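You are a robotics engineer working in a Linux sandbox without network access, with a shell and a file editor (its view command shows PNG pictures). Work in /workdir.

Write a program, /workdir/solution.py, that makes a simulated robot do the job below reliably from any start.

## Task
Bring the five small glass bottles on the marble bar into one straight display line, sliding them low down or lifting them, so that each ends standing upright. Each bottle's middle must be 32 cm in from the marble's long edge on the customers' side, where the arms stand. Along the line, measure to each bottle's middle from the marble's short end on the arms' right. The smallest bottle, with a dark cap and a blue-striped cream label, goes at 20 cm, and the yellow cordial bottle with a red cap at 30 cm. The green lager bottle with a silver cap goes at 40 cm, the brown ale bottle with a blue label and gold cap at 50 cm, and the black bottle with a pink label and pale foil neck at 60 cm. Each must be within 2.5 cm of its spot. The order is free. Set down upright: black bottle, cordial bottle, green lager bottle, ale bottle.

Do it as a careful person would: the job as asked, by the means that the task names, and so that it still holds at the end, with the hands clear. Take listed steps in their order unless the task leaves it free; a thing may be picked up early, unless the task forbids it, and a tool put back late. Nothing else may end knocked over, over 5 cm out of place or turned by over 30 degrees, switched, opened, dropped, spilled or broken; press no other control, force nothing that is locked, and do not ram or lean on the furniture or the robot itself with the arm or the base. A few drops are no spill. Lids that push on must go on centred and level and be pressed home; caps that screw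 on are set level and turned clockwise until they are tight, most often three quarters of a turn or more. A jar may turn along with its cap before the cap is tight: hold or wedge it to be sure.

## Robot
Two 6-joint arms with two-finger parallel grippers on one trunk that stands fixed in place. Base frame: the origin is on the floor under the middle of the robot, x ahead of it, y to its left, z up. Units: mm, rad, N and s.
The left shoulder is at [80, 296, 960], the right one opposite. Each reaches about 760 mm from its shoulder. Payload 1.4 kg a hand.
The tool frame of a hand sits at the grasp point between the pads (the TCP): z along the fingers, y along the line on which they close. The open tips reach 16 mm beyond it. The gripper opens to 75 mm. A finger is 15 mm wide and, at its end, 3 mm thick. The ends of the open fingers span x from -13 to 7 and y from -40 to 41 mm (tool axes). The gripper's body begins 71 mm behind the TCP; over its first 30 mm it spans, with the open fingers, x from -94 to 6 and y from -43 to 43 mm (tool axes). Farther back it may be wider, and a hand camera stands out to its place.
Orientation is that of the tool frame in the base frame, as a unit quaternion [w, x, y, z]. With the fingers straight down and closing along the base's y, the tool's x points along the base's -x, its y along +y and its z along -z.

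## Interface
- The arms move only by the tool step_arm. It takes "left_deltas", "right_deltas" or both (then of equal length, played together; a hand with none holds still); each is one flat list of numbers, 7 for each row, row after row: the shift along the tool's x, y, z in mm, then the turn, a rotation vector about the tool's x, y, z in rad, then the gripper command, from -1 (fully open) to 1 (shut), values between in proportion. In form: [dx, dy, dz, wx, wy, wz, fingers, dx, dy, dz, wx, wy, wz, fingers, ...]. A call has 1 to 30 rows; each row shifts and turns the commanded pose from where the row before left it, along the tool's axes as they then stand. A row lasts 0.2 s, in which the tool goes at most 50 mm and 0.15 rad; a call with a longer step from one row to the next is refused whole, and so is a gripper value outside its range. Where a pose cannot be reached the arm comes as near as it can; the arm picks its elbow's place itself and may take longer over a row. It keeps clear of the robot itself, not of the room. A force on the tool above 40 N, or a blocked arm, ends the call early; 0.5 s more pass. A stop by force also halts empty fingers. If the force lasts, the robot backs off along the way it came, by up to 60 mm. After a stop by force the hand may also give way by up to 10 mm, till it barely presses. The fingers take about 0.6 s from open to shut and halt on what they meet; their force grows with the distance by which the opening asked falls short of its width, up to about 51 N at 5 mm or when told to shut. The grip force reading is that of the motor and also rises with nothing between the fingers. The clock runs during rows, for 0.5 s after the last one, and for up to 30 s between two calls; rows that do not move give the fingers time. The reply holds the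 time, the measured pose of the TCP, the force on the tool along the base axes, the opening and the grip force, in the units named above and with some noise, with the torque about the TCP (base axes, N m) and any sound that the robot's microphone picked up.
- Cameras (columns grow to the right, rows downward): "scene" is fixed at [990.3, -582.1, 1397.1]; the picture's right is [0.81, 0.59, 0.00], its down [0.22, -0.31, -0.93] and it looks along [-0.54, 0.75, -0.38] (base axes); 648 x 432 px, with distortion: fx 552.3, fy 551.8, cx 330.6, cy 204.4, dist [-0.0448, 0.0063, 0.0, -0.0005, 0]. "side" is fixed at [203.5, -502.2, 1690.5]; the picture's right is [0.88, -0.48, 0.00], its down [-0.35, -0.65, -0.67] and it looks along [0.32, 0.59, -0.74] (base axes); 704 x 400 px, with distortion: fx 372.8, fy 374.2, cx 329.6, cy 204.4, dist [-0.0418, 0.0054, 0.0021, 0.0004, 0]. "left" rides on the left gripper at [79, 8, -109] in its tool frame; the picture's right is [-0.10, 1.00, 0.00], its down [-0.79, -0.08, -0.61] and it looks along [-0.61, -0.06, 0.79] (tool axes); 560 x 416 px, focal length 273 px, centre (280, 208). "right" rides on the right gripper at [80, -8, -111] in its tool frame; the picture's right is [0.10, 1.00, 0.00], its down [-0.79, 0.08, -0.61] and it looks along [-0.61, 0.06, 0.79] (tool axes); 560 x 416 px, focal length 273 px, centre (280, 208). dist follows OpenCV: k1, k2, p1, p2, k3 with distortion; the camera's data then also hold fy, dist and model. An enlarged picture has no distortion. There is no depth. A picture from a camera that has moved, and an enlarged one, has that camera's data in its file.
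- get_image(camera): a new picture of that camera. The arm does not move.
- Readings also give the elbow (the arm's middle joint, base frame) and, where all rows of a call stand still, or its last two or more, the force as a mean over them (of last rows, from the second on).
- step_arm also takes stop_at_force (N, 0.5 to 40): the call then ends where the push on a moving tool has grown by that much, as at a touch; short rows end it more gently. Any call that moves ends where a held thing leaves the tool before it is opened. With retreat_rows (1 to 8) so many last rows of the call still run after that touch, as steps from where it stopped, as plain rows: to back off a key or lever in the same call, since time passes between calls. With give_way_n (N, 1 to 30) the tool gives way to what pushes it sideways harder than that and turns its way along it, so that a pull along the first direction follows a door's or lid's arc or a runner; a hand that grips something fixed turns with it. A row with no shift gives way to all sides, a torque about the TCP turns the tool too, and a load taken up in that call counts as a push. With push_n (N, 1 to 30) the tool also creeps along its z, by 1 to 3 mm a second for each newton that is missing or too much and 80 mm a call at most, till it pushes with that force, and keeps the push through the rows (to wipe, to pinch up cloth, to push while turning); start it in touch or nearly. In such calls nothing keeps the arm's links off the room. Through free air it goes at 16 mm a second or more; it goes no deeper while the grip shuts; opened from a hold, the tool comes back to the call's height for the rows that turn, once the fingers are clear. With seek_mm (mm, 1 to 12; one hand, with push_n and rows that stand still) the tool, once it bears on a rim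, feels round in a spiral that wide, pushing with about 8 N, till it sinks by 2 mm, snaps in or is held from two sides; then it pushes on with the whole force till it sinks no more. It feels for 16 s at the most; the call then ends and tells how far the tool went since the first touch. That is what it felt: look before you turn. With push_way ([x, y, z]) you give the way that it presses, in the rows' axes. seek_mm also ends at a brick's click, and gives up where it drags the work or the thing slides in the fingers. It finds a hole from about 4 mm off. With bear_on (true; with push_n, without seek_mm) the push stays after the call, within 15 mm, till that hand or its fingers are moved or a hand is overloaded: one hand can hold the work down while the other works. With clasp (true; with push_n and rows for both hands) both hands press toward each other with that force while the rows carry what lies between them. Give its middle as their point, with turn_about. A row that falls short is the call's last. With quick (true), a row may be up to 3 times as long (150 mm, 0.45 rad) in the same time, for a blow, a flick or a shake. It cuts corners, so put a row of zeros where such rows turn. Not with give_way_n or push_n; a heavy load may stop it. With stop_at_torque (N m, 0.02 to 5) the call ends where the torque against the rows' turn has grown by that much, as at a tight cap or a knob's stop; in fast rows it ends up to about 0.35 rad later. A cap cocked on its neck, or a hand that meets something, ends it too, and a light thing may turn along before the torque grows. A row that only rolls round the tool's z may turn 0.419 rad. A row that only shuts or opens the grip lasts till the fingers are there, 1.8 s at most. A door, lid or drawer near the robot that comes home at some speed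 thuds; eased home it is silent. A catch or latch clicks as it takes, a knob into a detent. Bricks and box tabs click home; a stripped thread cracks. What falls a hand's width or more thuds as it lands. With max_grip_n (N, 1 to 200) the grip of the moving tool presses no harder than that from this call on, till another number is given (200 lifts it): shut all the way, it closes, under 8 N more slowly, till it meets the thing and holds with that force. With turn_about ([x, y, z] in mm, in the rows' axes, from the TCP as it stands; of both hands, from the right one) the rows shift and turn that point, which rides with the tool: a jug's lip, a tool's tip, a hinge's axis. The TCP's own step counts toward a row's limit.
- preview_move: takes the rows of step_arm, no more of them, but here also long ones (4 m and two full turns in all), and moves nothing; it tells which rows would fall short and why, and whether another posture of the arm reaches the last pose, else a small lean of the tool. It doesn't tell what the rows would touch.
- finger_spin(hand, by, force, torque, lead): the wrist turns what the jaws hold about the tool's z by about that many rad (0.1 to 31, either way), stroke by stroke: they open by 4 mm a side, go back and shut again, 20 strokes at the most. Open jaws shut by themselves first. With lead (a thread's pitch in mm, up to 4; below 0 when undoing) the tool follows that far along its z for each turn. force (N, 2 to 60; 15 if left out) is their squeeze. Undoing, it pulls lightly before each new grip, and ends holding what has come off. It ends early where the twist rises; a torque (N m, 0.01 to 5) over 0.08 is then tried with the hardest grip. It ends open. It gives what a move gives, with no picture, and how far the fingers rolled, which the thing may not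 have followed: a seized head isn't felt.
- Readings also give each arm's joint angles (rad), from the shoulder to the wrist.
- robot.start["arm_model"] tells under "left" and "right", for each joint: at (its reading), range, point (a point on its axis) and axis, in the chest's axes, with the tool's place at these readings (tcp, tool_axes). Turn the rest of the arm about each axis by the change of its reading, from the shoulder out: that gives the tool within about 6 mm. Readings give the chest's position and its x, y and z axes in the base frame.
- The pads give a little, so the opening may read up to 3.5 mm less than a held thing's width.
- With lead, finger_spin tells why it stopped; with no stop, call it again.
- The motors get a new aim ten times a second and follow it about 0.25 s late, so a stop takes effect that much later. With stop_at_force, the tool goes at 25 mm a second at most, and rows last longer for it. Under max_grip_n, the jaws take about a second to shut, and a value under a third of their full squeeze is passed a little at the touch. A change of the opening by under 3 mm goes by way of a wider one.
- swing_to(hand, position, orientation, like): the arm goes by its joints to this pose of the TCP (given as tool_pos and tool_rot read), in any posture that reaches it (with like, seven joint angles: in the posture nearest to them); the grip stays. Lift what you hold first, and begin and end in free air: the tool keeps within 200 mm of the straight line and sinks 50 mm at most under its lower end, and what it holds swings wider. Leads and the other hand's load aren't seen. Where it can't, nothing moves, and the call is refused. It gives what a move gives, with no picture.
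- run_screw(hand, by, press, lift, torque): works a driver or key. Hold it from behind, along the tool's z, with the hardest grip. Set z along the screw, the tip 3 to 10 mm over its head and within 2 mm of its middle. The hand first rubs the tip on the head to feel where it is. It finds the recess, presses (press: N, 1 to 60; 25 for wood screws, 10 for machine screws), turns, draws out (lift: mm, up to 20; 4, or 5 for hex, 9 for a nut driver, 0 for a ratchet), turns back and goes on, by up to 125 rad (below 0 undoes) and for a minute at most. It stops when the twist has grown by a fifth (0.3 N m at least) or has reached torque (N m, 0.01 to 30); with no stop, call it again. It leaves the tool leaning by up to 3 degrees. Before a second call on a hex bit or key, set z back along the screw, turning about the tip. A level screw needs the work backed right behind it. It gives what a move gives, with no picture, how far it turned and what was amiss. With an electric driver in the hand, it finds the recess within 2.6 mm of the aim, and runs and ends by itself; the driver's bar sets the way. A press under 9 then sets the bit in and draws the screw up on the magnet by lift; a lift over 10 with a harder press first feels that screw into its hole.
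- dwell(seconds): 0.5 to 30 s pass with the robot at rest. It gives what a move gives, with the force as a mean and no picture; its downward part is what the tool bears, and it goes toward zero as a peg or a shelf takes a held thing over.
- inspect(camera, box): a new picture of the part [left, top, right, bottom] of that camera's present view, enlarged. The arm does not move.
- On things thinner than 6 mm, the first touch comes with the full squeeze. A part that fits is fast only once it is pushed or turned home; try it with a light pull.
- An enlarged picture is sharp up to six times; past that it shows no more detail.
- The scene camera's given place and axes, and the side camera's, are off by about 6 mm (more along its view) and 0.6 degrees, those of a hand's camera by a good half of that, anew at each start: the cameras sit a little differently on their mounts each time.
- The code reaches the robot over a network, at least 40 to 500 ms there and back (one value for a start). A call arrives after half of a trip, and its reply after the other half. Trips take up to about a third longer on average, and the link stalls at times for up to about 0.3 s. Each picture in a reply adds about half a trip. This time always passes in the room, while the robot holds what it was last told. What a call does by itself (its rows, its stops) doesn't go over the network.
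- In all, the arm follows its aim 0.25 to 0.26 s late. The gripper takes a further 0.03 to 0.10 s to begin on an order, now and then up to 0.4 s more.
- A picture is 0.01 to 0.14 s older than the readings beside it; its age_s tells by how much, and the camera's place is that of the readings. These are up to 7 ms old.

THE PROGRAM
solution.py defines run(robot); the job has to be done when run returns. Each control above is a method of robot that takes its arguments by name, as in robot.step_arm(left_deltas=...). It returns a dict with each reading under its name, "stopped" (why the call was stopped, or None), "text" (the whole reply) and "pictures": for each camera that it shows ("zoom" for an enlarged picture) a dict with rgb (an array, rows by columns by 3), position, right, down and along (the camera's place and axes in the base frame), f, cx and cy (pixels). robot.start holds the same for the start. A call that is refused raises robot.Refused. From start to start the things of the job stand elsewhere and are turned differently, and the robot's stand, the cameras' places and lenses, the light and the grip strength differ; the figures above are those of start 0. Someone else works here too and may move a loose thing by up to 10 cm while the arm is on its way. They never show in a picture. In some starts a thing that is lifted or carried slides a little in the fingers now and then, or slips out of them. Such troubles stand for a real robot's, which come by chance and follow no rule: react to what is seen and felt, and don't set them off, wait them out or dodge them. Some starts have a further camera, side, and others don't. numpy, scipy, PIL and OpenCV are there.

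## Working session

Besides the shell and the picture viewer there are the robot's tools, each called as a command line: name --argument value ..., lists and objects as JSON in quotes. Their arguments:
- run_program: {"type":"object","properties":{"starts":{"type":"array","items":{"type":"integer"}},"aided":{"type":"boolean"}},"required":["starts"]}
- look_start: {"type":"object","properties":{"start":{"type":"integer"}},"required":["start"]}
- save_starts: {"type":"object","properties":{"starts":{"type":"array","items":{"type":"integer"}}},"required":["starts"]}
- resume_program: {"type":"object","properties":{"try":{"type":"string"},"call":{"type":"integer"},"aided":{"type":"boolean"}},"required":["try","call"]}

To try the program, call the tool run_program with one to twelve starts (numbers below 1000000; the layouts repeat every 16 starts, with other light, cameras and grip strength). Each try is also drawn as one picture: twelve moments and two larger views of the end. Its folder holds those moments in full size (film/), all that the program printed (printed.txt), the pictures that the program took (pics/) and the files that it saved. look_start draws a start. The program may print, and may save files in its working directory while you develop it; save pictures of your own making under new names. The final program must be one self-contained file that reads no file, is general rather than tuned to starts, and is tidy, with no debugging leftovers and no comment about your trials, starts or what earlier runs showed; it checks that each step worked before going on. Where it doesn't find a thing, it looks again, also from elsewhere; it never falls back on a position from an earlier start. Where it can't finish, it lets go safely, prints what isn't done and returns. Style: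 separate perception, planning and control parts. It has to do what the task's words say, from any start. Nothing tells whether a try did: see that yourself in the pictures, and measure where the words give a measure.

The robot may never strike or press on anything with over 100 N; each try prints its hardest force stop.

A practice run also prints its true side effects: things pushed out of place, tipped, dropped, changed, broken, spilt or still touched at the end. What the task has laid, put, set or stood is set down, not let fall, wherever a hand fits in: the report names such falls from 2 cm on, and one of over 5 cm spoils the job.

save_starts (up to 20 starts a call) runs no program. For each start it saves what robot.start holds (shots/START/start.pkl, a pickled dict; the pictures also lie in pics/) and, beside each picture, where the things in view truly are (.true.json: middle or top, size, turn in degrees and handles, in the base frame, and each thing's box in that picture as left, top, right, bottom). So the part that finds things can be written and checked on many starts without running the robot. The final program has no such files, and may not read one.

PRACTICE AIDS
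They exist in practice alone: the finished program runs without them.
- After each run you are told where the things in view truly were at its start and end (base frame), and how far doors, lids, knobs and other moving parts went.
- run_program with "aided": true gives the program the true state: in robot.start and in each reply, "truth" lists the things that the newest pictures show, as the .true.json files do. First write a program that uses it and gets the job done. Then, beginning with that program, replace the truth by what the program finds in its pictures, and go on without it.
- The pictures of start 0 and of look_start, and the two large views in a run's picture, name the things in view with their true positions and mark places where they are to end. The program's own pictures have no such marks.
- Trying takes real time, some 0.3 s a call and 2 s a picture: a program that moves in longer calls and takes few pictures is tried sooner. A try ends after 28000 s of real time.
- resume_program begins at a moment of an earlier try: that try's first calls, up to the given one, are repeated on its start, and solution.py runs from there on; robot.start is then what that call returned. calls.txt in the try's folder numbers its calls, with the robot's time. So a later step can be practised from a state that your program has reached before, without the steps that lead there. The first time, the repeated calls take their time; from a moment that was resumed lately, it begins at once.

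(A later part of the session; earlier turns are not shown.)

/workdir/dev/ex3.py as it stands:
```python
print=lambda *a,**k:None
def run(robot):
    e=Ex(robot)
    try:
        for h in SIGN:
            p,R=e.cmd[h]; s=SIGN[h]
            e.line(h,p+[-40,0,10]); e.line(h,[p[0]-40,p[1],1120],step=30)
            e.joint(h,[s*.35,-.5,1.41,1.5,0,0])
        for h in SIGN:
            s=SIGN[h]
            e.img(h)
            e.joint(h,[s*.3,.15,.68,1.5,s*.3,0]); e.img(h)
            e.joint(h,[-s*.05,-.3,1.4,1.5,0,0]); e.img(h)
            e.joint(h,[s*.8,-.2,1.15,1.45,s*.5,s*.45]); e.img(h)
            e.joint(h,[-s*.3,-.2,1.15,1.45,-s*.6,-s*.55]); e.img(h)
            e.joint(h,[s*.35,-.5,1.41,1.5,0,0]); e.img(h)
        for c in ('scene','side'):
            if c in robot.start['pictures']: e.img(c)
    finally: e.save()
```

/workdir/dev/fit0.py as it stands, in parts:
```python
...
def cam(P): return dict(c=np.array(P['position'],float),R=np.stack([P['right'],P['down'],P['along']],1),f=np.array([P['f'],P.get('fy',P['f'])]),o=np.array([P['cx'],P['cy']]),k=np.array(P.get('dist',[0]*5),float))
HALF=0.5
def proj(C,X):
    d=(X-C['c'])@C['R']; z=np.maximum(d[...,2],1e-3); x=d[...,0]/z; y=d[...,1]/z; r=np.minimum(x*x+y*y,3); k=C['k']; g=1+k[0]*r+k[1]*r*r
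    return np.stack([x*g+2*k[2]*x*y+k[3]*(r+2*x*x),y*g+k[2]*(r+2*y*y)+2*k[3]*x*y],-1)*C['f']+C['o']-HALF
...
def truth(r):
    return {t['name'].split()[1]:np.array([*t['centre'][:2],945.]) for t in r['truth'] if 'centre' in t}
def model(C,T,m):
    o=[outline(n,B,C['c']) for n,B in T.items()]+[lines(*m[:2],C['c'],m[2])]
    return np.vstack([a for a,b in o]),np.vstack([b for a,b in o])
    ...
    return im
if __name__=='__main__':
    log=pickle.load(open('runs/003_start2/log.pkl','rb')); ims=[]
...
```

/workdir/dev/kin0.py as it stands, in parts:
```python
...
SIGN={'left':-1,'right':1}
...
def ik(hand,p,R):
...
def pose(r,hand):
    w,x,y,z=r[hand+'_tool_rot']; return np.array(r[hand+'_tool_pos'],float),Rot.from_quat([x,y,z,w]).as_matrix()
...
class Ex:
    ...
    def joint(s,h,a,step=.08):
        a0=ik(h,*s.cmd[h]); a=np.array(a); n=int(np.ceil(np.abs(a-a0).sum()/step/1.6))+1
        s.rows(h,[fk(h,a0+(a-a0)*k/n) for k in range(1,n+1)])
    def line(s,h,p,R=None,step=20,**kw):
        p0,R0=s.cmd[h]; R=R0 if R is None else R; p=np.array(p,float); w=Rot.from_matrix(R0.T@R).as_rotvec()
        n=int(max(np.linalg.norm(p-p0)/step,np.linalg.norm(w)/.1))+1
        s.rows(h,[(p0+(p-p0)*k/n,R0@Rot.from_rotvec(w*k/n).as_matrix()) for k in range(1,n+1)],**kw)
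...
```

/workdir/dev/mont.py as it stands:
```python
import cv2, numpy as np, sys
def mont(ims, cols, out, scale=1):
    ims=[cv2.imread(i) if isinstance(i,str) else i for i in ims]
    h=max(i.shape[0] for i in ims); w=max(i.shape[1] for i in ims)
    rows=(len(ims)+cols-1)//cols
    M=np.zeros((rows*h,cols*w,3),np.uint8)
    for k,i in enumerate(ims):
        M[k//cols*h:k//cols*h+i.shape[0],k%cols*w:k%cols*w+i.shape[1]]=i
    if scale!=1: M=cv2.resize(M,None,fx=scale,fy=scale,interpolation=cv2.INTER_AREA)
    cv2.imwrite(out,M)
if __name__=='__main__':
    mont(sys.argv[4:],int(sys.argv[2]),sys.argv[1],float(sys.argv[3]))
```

View /workdir/dev/m1.png

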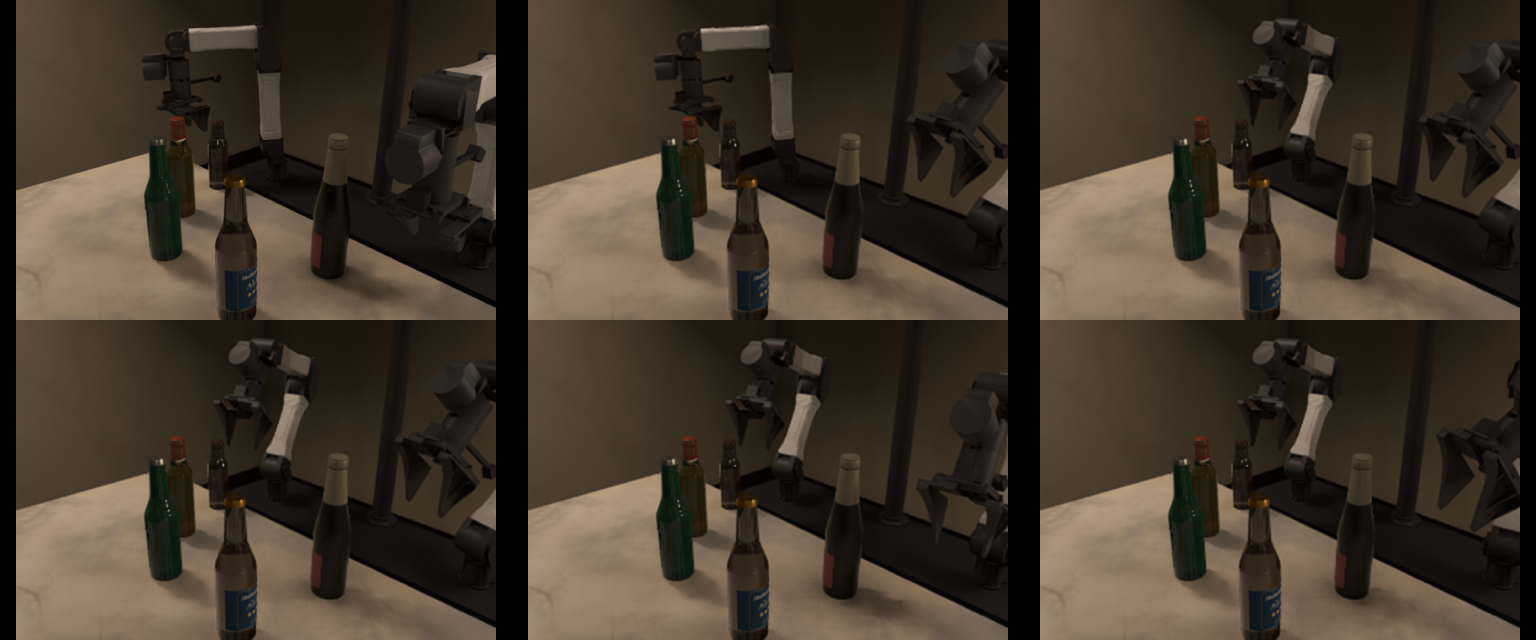

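```bash
cd /workdir; python3 - <<'E'
import pickle,sys
sys.path.insert(0,'dev')
from mont import mont
log=pickle.load(open('runs/005_start24/log.pkl','rb'))
ims=[]
for t,c,r in log[16:]:
    d=[x for x in r['truth'] if 'dash' in x['name']]
    print(t,r.get('t'),r.get('right_tool_pos'),c['right'][0].round(),r['stopped'],d and (d[0]['centre'],d[0]['tilt']),[k for k in r if 'ound' in k], r['text'][-80:].replace('\n','|') if t=='move' else '')
    if 'right' in r['pictures']: ims.append(r['pictures']['right']['rgb'][::-1,::-1,::-1])
mont(ims,3,'dev/m1.png',.8)
E
```

```text
img None None [ 227. -239. 1181.] None ([342.0, -231.0, 1030.0], 0) [] 
img None None [ 227. -239. 1181.] None ([342.0, -231.0, 1030.0], 0) [] 
move 39.8 [421.9, -244.9, 1153.7] [ 398. -247. 1238.] None ([342.0, -231.0, 1030.0], 0) [] .0, -0.1, 960.0]|chest axes: [[1.0, 0.0, 0.0], [0.0, 1.0, 0.0], [0.0, 0.0, 1.0]]
img None None [ 398. -247. 1238.] None ([342.0, -231.0, 1030.0], 0) [] 
move 43.7 [308.8, -310.9, 1067.8] [ 279. -311. 1148.] None ([342.0, -231.0, 1030.0], 0) [] .0, -0.1, 960.0]|chest axes: [[1.0, 0.0, 0.0], [0.0, 1.0, 0.0], [0.0, 0.0, 1.0]]
img None None [ 279. -311. 1148.] None ([342.0, -231.0, 1030.0], 0) [] 
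move 48.3 [311.6, -160.0, 1127.6] [ 285. -159. 1214.] None ([342.0, -201.0, 1032.0], 20) [] .0, -0.1, 960.0]|chest axes: [[1.0, 0.0, 0.0], [0.0, 1.0, 0.0], [0.0, 0.0, 1.0]]
img None None [ 285. -159. 1214.] None ([342.0, -192.0, 1030.0], 26) [] 
move 54.4 [352.8, -302.9, 1135.8] [ 326. -304. 1219.] None ([342.0, -125.0, 969.0], 90) [] .0, -0.1, 960.0]|chest axes: [[1.0, 0.0, 0.0], [0.0, 1.0, 0.0], [0.0, 0.0, 1.0]]
img None None [ 326. -304. 1219.] None ([342.0, -125.0, 969.0], 90) [] 
move 59.2 [256.7, -237.5, 1101.9] [ 227. -239. 1181.] None ([342.0, -125.0, 969.0], 90) [] .0, -0.1, 960.0]|chest axes: [[1.0, 0.0, 0.0], [0.0, 1.0, 0.0], [0.0, 0.0, 1.0]]
img None None [ 227. -239. 1181.] None ([342.0, -125.0, 969.0], 90) [] 
img None None [ 227. -239. 1181.] None ([342.0, -125.0, 969.0], 90) [] 
img None None [ 227. -239. 1181.] None ([342.0, -125.0, 969.0], 90) [] 
```

View /workdir/dev/m1.png

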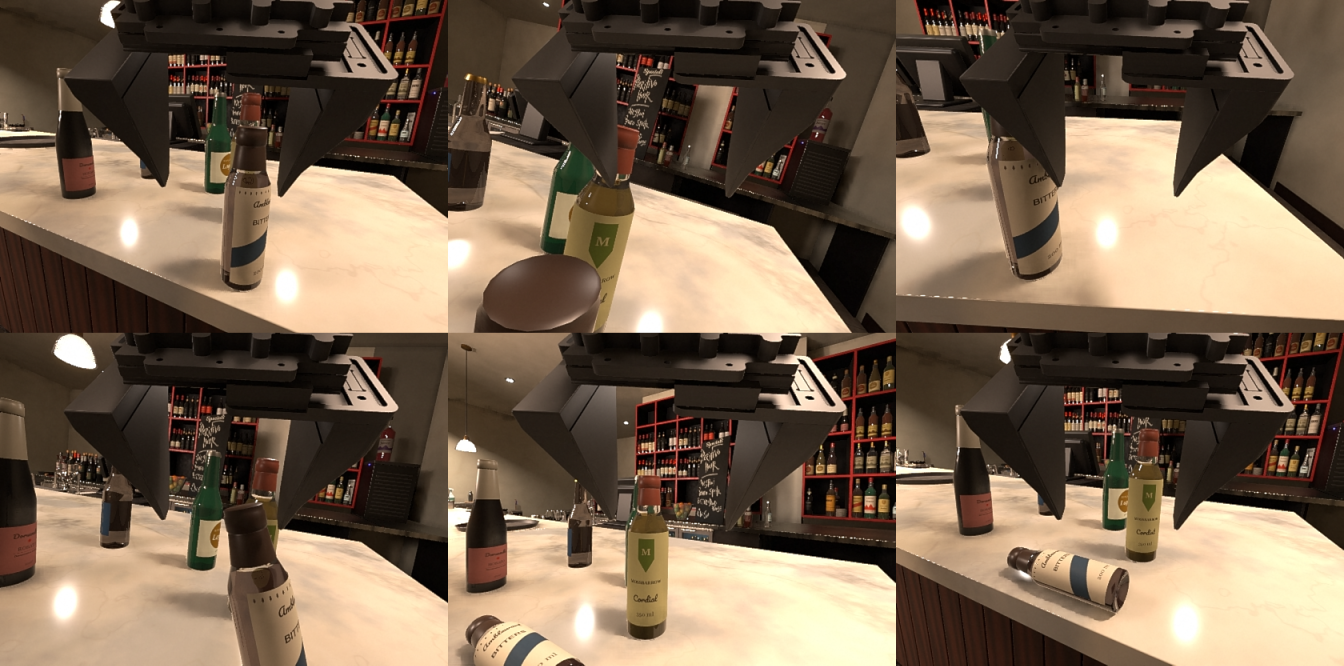

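```bash
cd /workdir; python3 - <<'E'
import pickle,sys
for s in (24,21):
  log=pickle.load(open(f'runs/005_start{s}/log.pkl','rb'))
  for t,c,r in log[:6]:
    print(r.get('t'),r.get('left_tool_pos'),c['left'][0].round(),r.get('right_tool_pos'),c['right'][0].round(),r['stopped'])
  print(log[1][2]['text'][:700])
E
```

```text
1.0 [289.0, 298.1, 1035.4] [ 266.  298. 1043.] [236.6, -464.2, 1034.8] [ 237. -464. 1035.] None
1.8 [288.9, 298.2, 1035.5] [ 266.  298. 1120.] [236.6, -464.2, 1034.8] [ 237. -464. 1035.] None
5.2 [246.0, 238.5, 1097.0] [ 227.  239. 1181.] [236.6, -464.2, 1034.8] [ 237. -464. 1035.] None
6.2 [245.9, 238.4, 1097.0] [ 227.  239. 1181.] [226.4, -466.1, 1036.7] [ 197. -464. 1045.] None
7.0 [245.9, 238.4, 1096.9] [ 227.  239. 1181.] [225.1, -464.9, 1037.3] [ 197. -464. 1120.] None
12.7 [245.9, 238.4, 1096.7] [ 227.  239. 1181.] [253.6, -239.9, 1100.5] [ 227. -239. 1181.] None
t: 1.8
left_tool_pos: [288.9, 298.2, 1035.5]
left_tool_rot: [0.004, 0.003, 1.0, -0.003]
left_wrist_force: [3.4, -0.5, 1.3]
left_moment: [-0.01, -0.05, 0.01]
left_width: 75.0
left_finger_force: 0.1
left_joint angles: [0.003, 0.016, 0.0, 1.588, 1.531, 1.564, -0.003]
left_elbow: [84.1, 299.7, 1224.1]
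left hand out of reach, approached as far as the arm can: row 1 (row 1: joint 4 at its end (1 is at the shoulder); short by 25.0 mm and 0.0 rad)
right_tool_pos: [236.6, -464.2, 1034.8]
right_tool_rot: [0.0, 0.001, 1.0, -0.008]
right_wrist_force: [-0.6, 0.3, 0.9]
right_moment: [0.0, -0.03, -0.02]
right_width: 75.0
right_finger_force: 0.1
right_joint angles: [-0.632, 0.023, 0.0, 1.585, 1.525, 1.583, 
1.2 [268.1, 300.8, 905.6] [267. 300. 907.] [305.4, -244.3, 896.1] [ 305. -244.  896.] None
2.8 [265.0, 299.8, 1034.5] [ 267.  300. 1120.] [305.4, -244.3, 896.1] [ 305. -244.  896.] None
6.2 [225.6, 238.6, 1098.9] [ 227.  239. 1181.] [305.4, -244.2, 896.1] [ 305. -244.  896.] None
7.3 [225.6, 238.5, 1098.9] [ 227.  239. 1181.] [267.7, -243.2, 904.8] [ 265. -244.  906.] None
9.1 [225.5, 238.5, 1098.8] [ 227.  239. 1181.] [265.5, -243.1, 1041.8] [ 265. -244. 1120.] None
12.3 [225.5, 238.5, 1098.7] [ 227.  239. 1181.] [225.7, -241.3, 1105.9] [ 227. -239. 1181.] None
t: 2.8
left_tool_pos: [265.0, 299.8, 1034.5]
left_tool_rot: [0.005, 0.006, 1.0, 0.004]
left_wrist_force: [-3.2, 0.9, -3.1]
left_moment: [0.0, -0.03, -0.04]
left_width: 75.0
left_finger_force: 0.0
left_joint angles: [0.009, -0.077, 0.0, 1.681, 1.527, 1.58, -0.003]
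left_elbow: [60.0, 299.8, 1222.9]
left hand out of reach, approached as far as the arm can: row 5 (row 5: joint 4 at its end (1 is at the shoulder); short by 4.0 mm and 0.0 rad)
right_tool_pos: [305.4, -244.3, 896.1]
right_tool_rot: [0.02, 0.0, 1.0, 0.011]
right_wrist_force: [-0.7, 0.1, -0.6]
right_moment: [0.01, -0.03, -0.02]
right_width: 75.0
right_finger_force: 0.0
right_joint angles: [0.182, 0.099, 0.0, 2.054, 0.944, 1.557, 0.18
```

```bash
cd /workdir; python3 - <<'E'
s=open('dev/ex3.py').read()
s=s.replace("            e.line(h,p+[-40,0,10]); e.line(h,[p[0]-40,p[1],1120],step=30)\n","""            if p[2]<990: e.line(h,p+[-30,0,10]); e.line(h,[p[0]-30,p[1],1000],step=30)
            e.joint(h,[ik(h,*e.cmd[h])[0],-.5,1.41,1.5,0,0])
""")
open('dev/ex3.py','w').write(s)
E
cat dev/kin0.py dev/ex3.py > solution.py
```

```text
(no output)
```

run_program --starts '[32,33,35,36,38,39,40,41,43,44,45,46]' --aided true

```text
start 32: the program ran to its end; ended at 71 s after 32 calls; force stops 0; side effects: none; picture: runs/006_start32/film.png
truly, at the start (base frame, mm): sealed dash bottle middle [647.0, -110.0, 1030.0], turned -129.0 degrees; marble bar serving end top [750.0, 450.0, 945.0], turned -90.0 degrees; sealed cordial bottle middle [514.0, -51.0, 1053.0], turned 83.0 degrees; sealed beer bottle middle [529.0, 35.0, 1059.0], turned -111.0 degrees; sealed ale bottle middle [482.0, 230.0, 1059.0], turned 119.0 degrees; sealed sparkling wine bottle middle [708.0, 269.0, 1070.0], turned -21.0 degrees
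truly, at the end (base frame, mm): sealed dash bottle middle [647.0, -110.0, 1030.0], turned -129.0 degrees; marble bar serving end top [750.0, 450.0, 945.0], turned -90.0 degrees; sealed cordial bottle middle [514.0, -51.0, 1053.0], turned 83.0 degrees; sealed beer bottle middle [529.0, 35.0, 1059.0], turned -111.0 degrees; sealed ale bottle middle [482.0, 230.0, 1059.0], turned 119.0 degrees; sealed sparkling wine bottle middle [708.0, 269.0, 1070.0], turned -21.0 degrees

start 33: the program ran to its end; ended at 62 s after 32 calls; force stops 0; side effects: none; picture: runs/006_start33/film.png
truly, at the start (base frame, mm): sealed dash bottle middle [597.0, -168.0, 1030.0], turned 132.0 degrees; marble bar serving end top [750.0, 550.0, 945.0], turned -90.0 degrees; sealed cordial bottle middle [449.0, -55.0, 1053.0], turned 96.0 degrees; sealed beer bottle middle [571.0, 106.0, 1059.0], turned 85.0 degrees; sealed ale bottle middle [487.0, 133.0, 1059.0], turned 2.0 degrees; sealed sparkling wine bottle middle [547.0, 228.0, 1070.0], turned 145.0 degrees
truly, at the end (base frame, mm): sealed dash bottle middle [597.0, -168.0, 1030.0], turned 132.0 degrees; marble bar serving end top [750.0, 550.0, 945.0], turned -90.0 degrees; sealed cordial bottle middle [449.0, -55.0, 1053.0], turned 96.0 degrees; sealed beer bottle middle [571.0, 106.0, 1059.0], turned 85.0 degrees; sealed ale bottle middle [487.0, 133.0, 1059.0], turned 2.0 degrees; sealed sparkling wine bottle middle [547.0, 228.0, 1070.0], turned 145.0 degrees

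start 35: the program ran to its end; ended at 61 s after 32 calls; force stops 0; side effects: none; picture: runs/006_start35/film.png
truly, at the start (base frame, mm): sealed dash bottle middle [655.0, -180.0, 1030.0], turned -84.0 degrees; marble bar serving end top [750.0, 550.0, 945.0], turned -90.0 degrees; sealed cordial bottle middle [539.0, -65.0, 1053.0], turned -125.0 degrees; sealed beer bottle middle [513.0, 35.0, 1059.0], turned 10.0 degrees; sealed ale bottle middle [577.0, 211.0, 1059.0], turned -83.0 degrees; sealed sparkling wine bottle middle [657.0, 314.0, 1070.0], turned -163.0 degrees
truly, at the end (base frame, mm): sealed dash bottle middle [655.0, -180.0, 1030.0], turned -84.0 degrees; marble bar serving end top [750.0, 550.0, 945.0], turned -90.0 degrees; sealed cordial bottle middle [539.0, -65.0, 1053.0], turned -125.0 degrees; sealed beer bottle middle [513.0, 35.0, 1059.0], turned 10.0 degrees; sealed ale bottle middle [577.0, 211.0, 1059.0], turned -83.0 degrees; sealed sparkling wine bottle middle [657.0, 314.0, 1070.0], turned -163.0 degrees

start 36: the program ran to its end; ended at 65 s after 32 calls; force stops 0; side effects: none; picture: runs/006_start36/film.png
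truly, at the start (base frame, mm): sealed dash bottle middle [640.0, -181.0, 1030.0], turned -90.0 degrees; marble bar serving end top [800.0, 700.0, 945.0], turned -90.0 degrees; sealed cordial bottle middle [597.0, -58.0, 1053.0], turned -167.0 degrees; sealed beer bottle middle [683.0, -4.0, 1059.0], turned -168.0 degrees; sealed ale bottle middle [540.0, 59.0, 1059.0], turned 9.0 degrees; sealed sparkling wine bottle middle [531.0, 226.0, 1070.0], turned -114.0 degrees
truly, at the end (base frame, mm): sealed dash bottle middle [640.0, -181.0, 1030.0], turned -90.0 degrees; marble bar serving end top [800.0, 700.0, 945.0], turned -90.0 degrees; sealed cordial bottle middle [597.0, -58.0, 1053.0], turned -167.0 degrees; sealed beer bottle middle [683.0, -4.0, 1059.0], turned -168.0 degrees; sealed ale bottle middle [540.0, 59.0, 1059.0], turned 9.0 degrees; sealed sparkling wine bottle middle [531.0, 226.0, 1070.0], turned -114.0 degrees

start 38: the program ran to its end; ended at 70 s after 32 calls; force stops 0; side effects: none; picture: runs/006_start38/film.png
truly, at the start (base frame, mm): sealed dash bottle middle [590.0, -242.0, 1030.0], turned -90.0 degrees; marble bar serving end top [750.0, 550.0, 945.0], turned -90.0 degrees; sealed cordial bottle middle [608.0, -166.0, 1053.0], turned 85.0 degrees; sealed beer bottle middle [479.0, -25.0, 1059.0], turned -91.0 degrees; sealed ale bottle middle [642.0, 14.0, 1059.0], turned -83.0 degrees; sealed sparkling wine bottle middle [587.0, 176.0, 1070.0], turned 142.0 degrees
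truly, at the end (base frame, mm): sealed dash bottle middle [590.0, -242.0, 1030.0], turned -90.0 degrees; marble bar serving end top [750.0, 550.0, 945.0], turned -90.0 degrees; sealed cordial bottle middle [608.0, -166.0, 1053.0], turned 85.0 degrees; sealed beer bottle middle [479.0, -25.0, 1059.0], turned -91.0 degrees; sealed ale bottle middle [642.0, 14.0, 1059.0], turned -83.0 degrees; sealed sparkling wine bottle middle [587.0, 176.0, 1070.0], turned 142.0 degrees

start 39: the program ran to its end; ended at 65 s after 32 calls; force stops 0; side effects: none; picture: runs/006_start39/film.png
truly, at the start (base frame, mm): sealed dash bottle middle [577.0, -156.0, 1030.0], turned -26.0 degrees; marble bar serving end top [800.0, 500.0, 945.0], turned -90.0 degrees; sealed cordial bottle middle [663.0, 25.0, 1053.0], turned 39.0 degrees; sealed beer bottle middle [505.0, 124.0, 1059.0], turned -13.0 degrees; sealed ale bottle middle [693.0, 231.0, 1059.0], turned -177.0 degrees; sealed sparkling wine bottle middle [544.0, 295.0, 1070.0], turned 130.0 degrees
truly, at the end (base frame, mm): sealed dash bottle middle [577.0, -156.0, 1030.0], turned -26.0 degrees; marble bar serving end top [800.0, 500.0, 945.0], turned -90.0 degrees; sealed cordial bottle middle [663.0, 25.0, 1053.0], turned 39.0 degrees; sealed beer bottle middle [505.0, 124.0, 1059.0], turned -13.0 degrees; sealed ale bottle middle [693.0, 231.0, 1059.0], turned -177.0 degrees; sealed sparkling wine bottle middle [544.0, 295.0, 1070.0], turned 130.0 degrees

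start 40: the program ran to its end; ended at 55 s after 28 calls; force stops 0; side effects: none; picture: runs/006_start40/film.png
truly, at the start (base frame, mm): sealed dash bottle middle [342.0, -231.0, 1030.0], turned -13.0 degrees; marble bar serving end top [650.0, 350.0, 945.0], turned -90.0 degrees; sealed cordial bottle middle [482.0, -184.0, 1053.0], turned -58.0 degrees; sealed beer bottle middle [593.0, -77.0, 1059.0], turned -7.0 degrees; sealed ale bottle middle [601.0, 132.0, 1059.0], turned -165.0 degrees; sealed sparkling wine bottle middle [414.0, 162.0, 1070.0], turned 12.0 degrees
truly, at the end (base frame, mm): sealed dash bottle middle [342.0, -231.0, 1030.0], turned -13.0 degrees; marble bar serving end top [650.0, 350.0, 945.0], turned -90.0 degrees; sealed cordial bottle middle [482.0, -184.0, 1053.0], turned -58.0 degrees; sealed beer bottle middle [593.0, -77.0, 1059.0], turned -7.0 degrees; sealed ale bottle middle [601.0, 132.0, 1059.0], turned -165.0 degrees; sealed sparkling wine bottle middle [414.0, 162.0, 1070.0], turned 12.0 degrees

start 41: the program ran to its end; ended at 62 s after 30 calls; force stops 0; side effects: none; picture: runs/006_start41/film.png
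truly, at the start (base frame, mm): sealed dash bottle middle [490.0, -221.0, 1030.0], turned -90.0 degrees; marble bar serving end top [650.0, 650.0, 945.0], turned -90.0 degrees; sealed cordial bottle middle [545.0, -95.0, 1053.0], turned -70.0 degrees; sealed beer bottle middle [491.0, 18.0, 1059.0], turned 31.0 degrees; sealed ale bottle middle [381.0, 175.0, 1059.0], turned 72.0 degrees; sealed sparkling wine bottle middle [473.0, 208.0, 1070.0], turned -91.0 degrees
truly, at the end (base frame, mm): sealed dash bottle middle [490.0, -221.0, 1030.0], turned -90.0 degrees; marble bar serving end top [650.0, 650.0, 945.0], turned -90.0 degrees; sealed cordial bottle middle [545.0, -95.0, 1053.0], turned -70.0 degrees; sealed beer bottle middle [491.0, 18.0, 1059.0], turned 31.0 degrees; sealed ale bottle middle [381.0, 175.0, 1059.0], turned 72.0 degrees; sealed sparkling wine bottle middle [473.0, 208.0, 1070.0], turned -91.0 degrees

start 43: the program ran to its end; ended at 59 s after 32 calls; force stops 0; side effects: none; picture: runs/006_start43/film.png
truly, at the start (base frame, mm): sealed dash bottle middle [589.0, -224.0, 1030.0], turned 100.0 degrees; marble bar serving end top [750.0, 450.0, 945.0], turned -90.0 degrees; sealed cordial bottle middle [494.0, -191.0, 1053.0], turned -8.0 degrees; sealed beer bottle middle [465.0, -23.0, 1059.0], turned 68.0 degrees; sealed ale bottle middle [587.0, 50.0, 1059.0], turned -172.0 degrees; sealed sparkling wine bottle middle [615.0, 215.0, 1070.0], turned -92.0 degrees
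truly, at the end (base frame, mm): sealed dash bottle middle [589.0, -224.0, 1030.0], turned 100.0 degrees; marble bar serving end top [750.0, 450.0, 945.0], turned -90.0 degrees; sealed cordial bottle middle [494.0, -191.0, 1053.0], turned -8.0 degrees; sealed beer bottle middle [465.0, -23.0, 1059.0], turned 68.0 degrees; sealed ale bottle middle [587.0, 50.0, 1059.0], turned -172.0 degrees; sealed sparkling wine bottle middle [615.0, 215.0, 1070.0], turned -92.0 degrees

start 44: the program ran to its end; ended at 57 s after 28 calls; force stops 0; side effects: none; picture: runs/006_start44/film.png
truly, at the start (base frame, mm): sealed dash bottle middle [481.0, -261.0, 1030.0], turned 93.0 degrees; marble bar serving end top [650.0, 450.0, 945.0], turned -90.0 degrees; sealed cordial bottle middle [441.0, -176.0, 1053.0], turned 103.0 degrees; sealed beer bottle middle [476.0, -60.0, 1059.0], turned 173.0 degrees; sealed ale bottle middle [418.0, 67.0, 1059.0], turned -10.0 degrees; sealed sparkling wine bottle middle [510.0, 120.0, 1070.0], turned 40.0 degrees
truly, at the end (base frame, mm): sealed dash bottle middle [481.0, -261.0, 1030.0], turned 93.0 degrees; marble bar serving end top [650.0, 450.0, 945.0], turned -90.0 degrees; sealed cordial bottle middle [441.0, -176.0, 1053.0], turned 103.0 degrees; sealed beer bottle middle [476.0, -60.0, 1059.0], turned 173.0 degrees; sealed ale bottle middle [418.0, 67.0, 1059.0], turned -10.0 degrees; sealed sparkling wine bottle middle [510.0, 120.0, 1070.0], turned 40.0 degrees

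start 45: the program ran to its end; ended at 54 s after 28 calls; force stops 0; side effects: none; picture: runs/006_start45/film.png
truly, at the start (base frame, mm): sealed dash bottle middle [441.0, -350.0, 1030.0], turned -150.0 degrees; marble bar serving end top [650.0, 350.0, 945.0], turned -90.0 degrees; sealed cordial bottle middle [542.0, -191.0, 1053.0], turned -121.0 degrees; sealed beer bottle middle [592.0, -74.0, 1059.0], turned -20.0 degrees; sealed ale bottle middle [585.0, 19.0, 1059.0], turned 118.0 degrees; sealed sparkling wine bottle middle [629.0, 152.0, 1070.0], turned -18.0 degrees
truly, at the end (base frame, mm): sealed dash bottle middle [441.0, -350.0, 1030.0], turned -150.0 degrees; marble bar serving end top [650.0, 350.0, 945.0], turned -90.0 degrees; sealed cordial bottle middle [542.0, -191.0, 1053.0], turned -121.0 degrees; sealed beer bottle middle [592.0, -74.0, 1059.0], turned -20.0 degrees; sealed ale bottle middle [585.0, 19.0, 1059.0], turned 118.0 degrees; sealed sparkling wine bottle middle [629.0, 152.0, 1070.0], turned -18.0 degrees

start 46: the program ran to its end; ended at 63 s after 32 calls; force stops 0; side effects: none; picture: runs/006_start46/film.png
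truly, at the start (base frame, mm): sealed dash bottle middle [589.0, 186.0, 1030.0], turned -161.0 degrees; marble bar serving end top [800.0, 700.0, 945.0], turned -90.0 degrees; sealed cordial bottle middle [539.0, 372.0, 1053.0], turned -35.0 degrees; sealed beer bottle middle [727.0, 423.0, 1059.0], turned 22.0 degrees; sealed ale bottle middle [509.0, 497.0, 1059.0], turned 141.0 degrees; sealed sparkling wine bottle middle [665.0, 556.0, 1070.0], turned 50.0 degrees
truly, at the end (base frame, mm): sealed dash bottle middle [589.0, 186.0, 1030.0], turned -161.0 degrees; marble bar serving end top [800.0, 700.0, 945.0], turned -90.0 degrees; sealed cordial bottle middle [539.0, 372.0, 1053.0], turned -35.0 degrees; sealed beer bottle middle [727.0, 423.0, 1059.0], turned 22.0 degrees; sealed ale bottle middle [509.0, 497.0, 1059.0], turned 141.0 degrees; sealed sparkling wine bottle middle [665.0, 556.0, 1070.0], turned 50.0 degrees
```

```bash
cd /workdir; cat > dev/fit1.py <<'E'
import sys,glob; sys.path.insert(0,'dev')
from fit0 import *
def segs(P,C):
    g=cv2.cvtColor(P['rgb'],cv2.COLOR_RGB2GRAY); g=(255*(g/255)**.6).astype(np.uint8)
    L=cv2.createLineSegmentDetector(0).detect(g)[0].reshape(-1,2,2).astype(float); n=np.linalg.norm(L[:,0]-L[:,1],axis=1); L=L[n>18]; n=n[n>18]
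    r=np.concatenate([(L+HALF+.125-C['o'])/C['f'],np.ones((len(L),2,1))],2); r/=np.linalg.norm(r,axis=2)[...,None]
    N=np.cross(r[:,0],r[:,1]); N/=np.linalg.norm(N,axis=1)[:,None]; m=r.sum(1); m/=np.linalg.norm(m,axis=1)[:,None]
    return N,m,n
def manh(P,C):
    N,m,n=segs(P,C); g=np.radians(np.arange(-8,8.1,1)); W=np.stack(np.meshgrid(g,g,g),-1).reshape(-1,3); Rs=Rot.from_rotvec(W).as_matrix()@C['R']
    e=np.abs(Rs@N.T)/np.sqrt(1.02-(Rs@m.T)**2); sc=(np.exp(-.5*(e.min(1)/.015)**2)*n).sum(1); R=Rs[sc.argmax()]
    for it in range(12):
        Nw=N@R.T; s=np.sqrt(1.02-(m@R.T)**2); k=(abs(Nw)/s).argmin(1); i=np.arange(len(k)); sig=s[i,k]*np.hypot(.002,1.2/n**1.5+.1/n)*max(1,4-it*.5)
        e=Nw[i,k]/sig; J=np.cross(Nw,np.eye(3)[k])/sig[:,None]; w=1/(1+e*e/4)**2; H=J.T@(J*w[:,None]); R=Rot.from_rotvec(-np.linalg.solve(H,J.T@(w*e))).as_matrix()@R
    return R,H
def handmask(C,p,R):
    M=np.zeros((416,560),np.uint8)
    for pts in [[(6,s*37,16),(6,s*41,16),(-4,s*37,16),(6,s*67,-55),(6,s*67,-72),(6,s*38,-72),(-94,s*67,-58),(-94,s*37,-58)] for s in(1,-1)]+[[(x,y,z) for x in(6,-94) for y in(-45,45) for z in(-60,-100)]]:
        cv2.fillConvexPoly(M,cv2.convexHull(proj(C,p+np.array(pts)@R.T).astype(np.int32)),1)
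    return cv2.dilate(M,np.ones((15,15)))
def edgefit(P,C,T,m,mask):
    C=dict(C); c0=C['c'].copy(); R0=C['R'].copy(); im=cv2.GaussianBlur(np.sqrt(P['rgb'].astype(np.float32)),(0,0),.7)
    for win in (10,8,6,4,3,2,2):
        X,N=model(C,T,m); z=(X-C['c'])@C['R'][:,2]; u=proj(C,X); ok=(z>30)&(u>3).all(1)&(u<[556,412]).all(1); X,N,z,u=X[ok],N[ok],z[ok],u[ok]
        ok=mask[u[:,1].astype(int),u[:,0].astype(int)]==0; X,N,z,u=X[ok],N[ok],z[ok],u[ok]
        px=1/np.linalg.norm(proj(C,X+N)-u,axis=1); s=np.arange(-win-.5,win+.6,.5)
        uv=proj(C,X[:,None]+N[:,None]*(px[:,None]*s)[...,None]).astype(np.float32); v=cv2.remap(im,uv[...,0],uv[...,1],cv2.INTER_LINEAR,borderMode=cv2.BORDER_REPLICATE)
        g=np.linalg.norm(v[:,2:]-v[:,:-2],axis=2); k=g[:,1:-1].argmax(1)+1; i=np.arange(len(k)); a,b,c=g[i,k-1],g[i,k],g[i,k+1]; e=s[k+1]+.5*np.clip(.5*(a-c)/np.minimum(a-2*b+c,-1e-6),-.5,.5); w0=np.clip(b/1.,0,1)**2*(b>=np.maximum(a,c))
        J=np.hstack([N,np.cross(X-C['c'],N)])/px[:,None]; d=np.zeros(6); cur=np.r_[C['c']-c0,Rot.from_matrix(C['R']@R0.T).as_rotvec()]; Pr=np.diag([1/5**2]*3+[1/.002**2]*3)
        for sc in (win,win/2,win/4+.3,win/4+.3):
            w=w0/(1+((e+J@d)/sc)**2)**2; H=J.T@(J*w[:,None])+Pr; d=-np.linalg.solve(H,J.T@(w*e)+Pr@cur)
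        C['c']=C['c']+d[:3]; C['R']=Rot.from_rotvec(d[3:]).as_matrix()@C['R']
    return C,w.sum()/len(w),np.sqrt(np.diag(np.linalg.inv(H)))
MARB={0:(400,-450),1:(400,-350),2:(400,-350),3:(400,-350),4:(450,-200),5:(400,-450),6:(400,-350),7:(450,-400),8:(300,-550),9:(300,-250),10:(400,-400),11:(400,-450),12:(300,-450),13:(300,-550),14:(450,-200),15:(400,-350)}
if __name__=='__main__':
    out=[]
    for d in sorted(glob.glob('runs/00[56]_*')):
        s=int(d.split('start')[1])
        if s==24: continue
        for t,c,r in pickle.load(open(d+'/log.pkl','rb')):
            if t=='move': last=r
            for h,P in r['pictures'].items():
                if h not in SIGN: continue
                C0=cam(P); R,H=manh(P,C0); p,Rt=pose(last,h); C,q,sd=edgefit(P,dict(C0,R=R),truth(r),(*MARB[s%16],700),handmask(C0,p,Rt))
                out.append(dict(s=s,h=h,a=ik(h,p,Rt),C0=C0,C=C,q=q,Rm=R,sd=sd))
                if s in(32,33,39): print(s,h[0],'f',P['f'],'rot',np.degrees(Rot.from_matrix(C['R']@C0['R'].T).as_rotvec()).round(1),'dman',np.degrees(Rot.from_matrix(C['R']@R.T).as_rotvec()).round(1),'dp',(C['c']-C0['c']).round(1),round(q,2),(Rt.T@(C0['c']-p)).round())
    pickle.dump(out,open('dev/poses.pkl','wb'))
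E
time python3 dev/fit1.py
```

```text
32 l f 273.2 rot [ 1.8 -2.1 -0.8] dman [-0.   0.1  0.1] dp [-4.6  1.6  1.2] 0.44 [  81.    8. -111.]
32 l f 273.2 rot [ 2.  -1.4 -0.9] dman [-0.1  0.1 -0.2] dp [-7.7 -1.1  2.6] 0.36 [  81.    8. -111.]
32 l f 273.2 rot [ 1.7 -1.6 -1.8] dman [ 0.1  0.1 -0. ] dp [-4.7  6.1 -1.7] 0.4 [  81.    8. -111.]
32 l f 273.2 rot [ 1.8 -2.3 -0.4] dman [-0.2  0.  -0.1] dp [-8.5 -4.2  0.5] 0.37 [  81.    8. -112.]
32 l f 273.2 rot [ 2.3 -1.4 -0.8] dman [-0.1  0.1  0.4] dp [-4.6  5.   3.3] 0.43 [  81.    8. -111.]
32 l f 273.2 rot [ 1.7 -2.2 -0.7] dman [0.  0.1 0. ] dp [-5.6  1.3  1.6] 0.44 [  81.    8. -111.]
32 r f 273.2 rot [-0.9 -0.6  0.3] dman [ 0.   0.1 -0. ] dp [ 5.2 -2.2 -0.8] 0.43 [  81.   -9. -111.]
32 r f 273.2 rot [-1.1  0.   0.4] dman [-0.1  0.  -0.1] dp [ 0.1 -2.2 -3.6] 0.22 [  81.   -9. -111.]
32 r f 273.2 rot [-0.9 -0.4  0.9] dman [-0.1  0.1  0. ] dp [ 3.5 -3.8 -3.5] 0.44 [  80.   -9. -111.]
32 r f 273.2 rot [-1.3 -0.6 -0.4] dman [0.2 0.  0.4] dp [0.5 5.9 1.2] 0.3 [  81.   -9. -110.]
32 r f 273.2 rot [-0.7 -1.4  0.2] dman [0.2 0.1 0.2] dp [ 0.8  0.7 -7.9] 0.31 [  81.   -9. -111.]
32 r f 273.2 rot [-0.8 -0.6  0.3] dman [-0.   0.1 -0. ] dp [ 5.3 -1.9 -0.8] 0.43 [  81.   -9. -111.]
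33 l f 273.2 rot [-2.9 -2.7  1.8] dman [ 0.   0.1 -0. ] dp [-12.   -2.6   4.1] 0.45 [  80.    7. -110.]
33 l f 273.2 rot [-3.  -3.3  1.1] dman [0.1 0.1 0. ] dp [-10.2  -4.3   2.2] 0.38 [  80.    7. -110.]
33 l f 273.2 rot [-1.3 -3.4  1.9] dman [-0.1 -0.  -0.3] dp [-7.5 -1.8  3.8] 0.48 [  80.    7. -110.]
33 l f 273.2 rot [-4.1 -2.   2. ] dman [-0.1 -0.  -0.1] dp [-11.1 -11.8   1. ] 0.25 [  80.    7. -110.]
33 l f 273.2 rot [-1.3 -2.4  1.4] dman [-0.1  0.  -0. ] dp [-10.1   2.7   5.3] 0.45 [  80.    8. -111.]
33 l f 273.2 rot [-2.9 -2.4  1.7] dman [0.  0.1 0. ] dp [-11.   -2.7   4.5] 0.44 [  80.    7. -110.]
33 r f 273.2 rot [-0.7  2.1 -0.9] dman [0.  0.1 0. ] dp [ 1.9 -6.2 -3.2] 0.48 [  80.   -7. -111.]
33 r f 273.2 rot [-0.5  1.9 -0.5] dman [ 0.   0.1 -0.1] dp [ 0.9 -3.5 -2.6] 0.36 [  80.   -7. -111.]
33 r f 273.2 rot [-0.1  2.  -0.8] dman [-0.   0.1  0.1] dp [ 1.6 -2.7 -2.6] 0.52 [  80.   -7. -111.]
33 r f 273.2 rot [-1.6  1.1 -0.8] dman [ 0.   0.1 -0.1] dp [ 2.5 -7.9 -4.2] 0.43 [  80.   -7. -111.]
33 r f 273.2 rot [ 1.   2.6 -0.8] dman [ 0.  -0.1 -0. ] dp [ 2.1  1.5 -7. ] 0.4 [  80.   -7. -111.]
33 r f 273.2 rot [-0.6  2.1 -0.9] dman [0.  0.1 0.1] dp [ 2.2 -5.9 -3.1] 0.47 [  80.   -7. -110.]
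39 l f 273.2 rot [-1.4 -0.3 -2.1] dman [-0.2  0.1  0.2] dp [ 6.9  2.3 -1.7] 0.42 [  81.    8. -111.]
39 l f 273.2 rot [-1.1 -0.1 -2.3] dman [-0.  -0.   0.3] dp [5.8 4.9 0.3] 0.34 [  81.    7. -111.]
39 l f 273.2 rot [-1.3 -1.2 -1.3] dman [ 0.2  0.  -0.4] dp [ 0.6  1.4 -1.1] 0.37 [  81.    8. -111.]
39 l f 273.2 rot [-1.   0.8  7. ] dman [-0.   0.1  0. ] dp [10.5  3.8 -7.4] 0.11 [  81.    7. -111.]
39 l f 273.2 rot [-0.8 -1.7 -1.7] dman [ 0.1 -0.   0.1] dp [4.5 1.5 0.3] 0.37 [  81.    8. -111.]
39 l f 273.2 rot [-1.4 -0.4 -2.1] dman [-0.2  0.1  0.2] dp [ 7.2  3.  -1.9] 0.41 [  81.    7. -111.]
39 r f 273.2 rot [-1.1 -1.5 -0.7] dman [0.1 0.2 0.2] dp [ 1.3 10.3  3.8] 0.49 [  80.   -9. -110.]
39 r f 273.2 rot [-1.1 -1.4 -0.5] dman [-0.1  0.1 -0.3] dp [-2.5  9.2 -7.1] 0.25 [  80.   -8. -110.]
39 r f 273.2 rot [ 0.  -2.7  1.5] dman [-0.1  0.  -0.1] dp [-10.7 -13.3  -2. ] 0.18 [  80.   -8. -110.]
39 r f 273.2 rot [-0.7 -1.8 -0.6] dman [-0. -0. -0.] dp [ 0.7 11.9  3.1] 0.44 [  80.   -9. -110.]
39 r f 273.2 rot [-1.4 -0.8 -0.6] dman [ 0.   0.1 -0. ] dp [-0.3  5.5  3.3] 0.41 [  80.   -9. -110.]
39 r f 273.2 rot [-1.  -1.5 -0.7] dman [0.1 0.1 0. ] dp [1.2 8.9 3.6] 0.5 [  80.   -8. -110.]
real	0m16.437s
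user	0m15.034s
sys	0m1.716s
```

```bash
cd /workdir; cat > dev/fit2.py <<'E'
import sys,glob; sys.path.insert(0,'dev')
from fit0 import *
from scipy.optimize import minimize
np.set_printoptions(linewidth=200,suppress=True,precision=2)
D=pickle.load(open('dev/poses.pkl','rb'))
def chain(hand,a):
    out=[]; p=np.array([60,-300.*SIGN[hand],960]); R=np.eye(3)
    for k,(ax,off) in enumerate(zip((2,1,1,1,0,2),([20,0,0],[0,0,264],[-60,0,245],[0,0,74],[0,0,0],[44,0,166.3]))):
        out.append((p,R[:,ax])); R=R@(rx,ry,rz)[ax](a[k]); p=p+R@off
    return out,p,R
G={}
for d in D:
    if d['q']<.33: continue
    ch,p,R=chain(d['h'],d['a']); c=d['C0']['c']; k=np.pi/180
    J=np.array([np.r_[np.cross(w,c-o)*k,w] for o,w in ch]).T
    M=np.block([[R,0*R],[0*R,R]]); B=np.eye(6); B[:3,3:]=np.array([np.cross(w,c-ch[0][0])*k for w in np.eye(3)]).T
    Tt=np.array([np.r_[np.cross(w,c-p)*k,w] for w in R.T]).T
    y=np.r_[d['C']['c']-c,np.degrees(Rot.from_matrix(d['C']['R']@d['C0']['R'].T).as_rotvec())]
    ms=[(1.2,(ch[1][0]+ch[2][0])/2,1),(1,(ch[2][0]+ch[3][0])/2,2),(.8,ch[4][0],3),(.7,p-R@[44,0,100],5)]
    tau=np.array([sum(m*9.81e-3*np.cross(x-o,[0,0,-1])@w for m,x,j in ms if j>=i) for i,(o,w) in enumerate(ch)])
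    G.setdefault((d['s'],d['h']),[]).append(dict(J=J,M=M,B=B,y=y,S=J*tau,sd=d['sd'],T=Tt,A=J*(d['a']-[0,-.3,1.3,1.5,0,0])))
names='j1 j2 j3 j4 j5 j6 mt mr bt br sag tcp gain n1 n2 n3 n4 n5 n6 mt_n mr_n'.split()
def cov(g,x):
    st=lambda k:np.vstack([e[k] for e in g]); F=np.hstack([st('J')*x[:6],st('M')*np.repeat(x[6:8],3),st('B')*np.repeat(x[8:10],3),st('S')*x[10],st('T')*x[11],st('A')*x[12]]); K=F@F.T
    for i,e in enumerate(g): n=e['J']*x[13:19]; K[6*i:6*i+6,6*i:6*i+6]+=n@n.T+np.diag(np.r_[(e['sd'][:3]*x[19])**2,[x[20]**2]*3])
    return F,K
def nll(l):
    x=np.exp(l[:21]); t=0
    for g in G.values():
        F,K=cov(g,x); y=np.concatenate([e['y']-e['S'][:,1:4]@l[21:] for e in g]); t+=np.linalg.slogdet(K)[1]+(len(y)+4)*np.log1p(y@np.linalg.solve(K,y)/4)
    return t
r=minimize(nll,np.r_[np.log([.5,.5,.5,1.5,1.5,1.5,2,.3,1,.2,.05,.5,.3,.1,.1,.1,.1,.1,.1,3,.1]),0,0,0],method='L-BFGS-B',options=dict(maxiter=50))
print(dict(zip(names,np.exp(r.x).round(2).tolist())),r.x[21:],sum(map(len,G.values())),len(D))
x=np.exp(r.x[:21])
for k,g in list(G.items())[20:34]:
    F,K=cov(g,x); y=np.concatenate([e['y']-e['S'][:,1:4]@r.x[21:] for e in g]); w=F.T@np.linalg.solve(K,y); print(k,w[:6]*x[:6],w[6:9]*x[6],(y-F@w).reshape(-1,6).std(0))
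E
time python3 dev/fit2.py
```

```text
{'j1': 0.41, 'j2': 0.27, 'j3': 0.45, 'j4': 1.83, 'j5': 1.43, 'j6': 1.97, 'mt': 2.75, 'mr': 0.35, 'bt': 4.85, 'br': 0.24, 'sag': 0.01, 'tcp': 0.1, 'gain': 0.05, 'n1': 0.15, 'n2': 0.09, 'n3': 0.02, 'n4': 0.06, 'n5': 0.11, 'n6': 0.02, 'mt_n': 1.91, 'mr_n': 0.08} [0.02 0.12 0.49] 225 276
(31, 'left') [ 0.17 -0.14 -0.07  1.63  1.22  3.31] [-0.85 -2.34 -1.69] [0.59 0.64 0.46 0.06 0.08 0.1 ]
(31, 'right') [-0.04 -0.3  -0.45 -0.2  -1.65  2.47] [ 1.36 -3.44  1.89] [0.94 1.11 1.07 0.11 0.19 0.18]
(32, 'left') [-0.37  0.44  0.33 -2.34 -1.57  1.66] [-3.14  0.18 -1.81] [0.88 1.03 0.69 0.19 0.11 0.27]
(32, 'right') [-0.06  0.04  0.03 -1.4   0.4  -1.07] [-0.45 -1.07  0.92] [0.24 0.14 0.78 0.05 0.05 0.18]
(33, 'left') [-0.05 -0.22 -0.67 -3.08  0.45 -2.44] [ 2.48 -0.66 -3.35] [0.5  0.26 0.57 0.06 0.1  0.14]
(33, 'right') [ 0.34 -0.13 -0.04  1.74  0.68  0.83] [-1.04 -3.34  1.29] [0.41 0.74 0.94 0.04 0.05 0.1 ]
(35, 'left') [-0.04 -0.26 -0.12  1.39 -0.29 -2.78] [-2.75 -0.4   3.22] [0.95 0.7  0.76 0.04 0.03 0.14]
(35, 'right') [ 0.3  -0.1  -0.26  0.24  1.23 -0.25] [ 0.51 -2.27 -2.48] [0.68 0.89 1.21 0.11 0.07 0.14]
(36, 'left') [ 0.09 -0.02 -0.01 -0.66 -0.38 -1.75] [0.3  0.28 0.27] [0. 0. 0. 0. 0. 0.]
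(36, 'right') [-0.5   0.36  0.24 -0.36 -2.65  1.94] [ 1.19  1.14 -1.75] [0.39 0.87 1.37 0.15 0.06 0.14]
(38, 'left') [ 0.07  0.1   0.18  1.52 -0.86  3.05] [-0.73 -0.96  0.99] [0.86 0.42 1.1  0.09 0.12 0.21]
(38, 'right') [ 0.43  0.09  0.04  3.26  1.11 -0.47] [-1.15  0.56 -1.29] [0.67 0.74 1.02 0.06 0.1  0.17]
(39, 'left') [ 0.45 -0.48 -0.35 -0.84  2.42  1.12] [1.79 2.24 2.  ] [2.36 0.7  0.65 0.11 0.12 0.22]
(39, 'right') [ 0.11  0.13  0.05 -1.74  1.55 -0.28] [-0.8   2.02 -1.53] [0.24 0.5  0.51 0.04 0.02 0.06]
real	0m9.160s
user	0m14.168s
sys	0m0.064s
```

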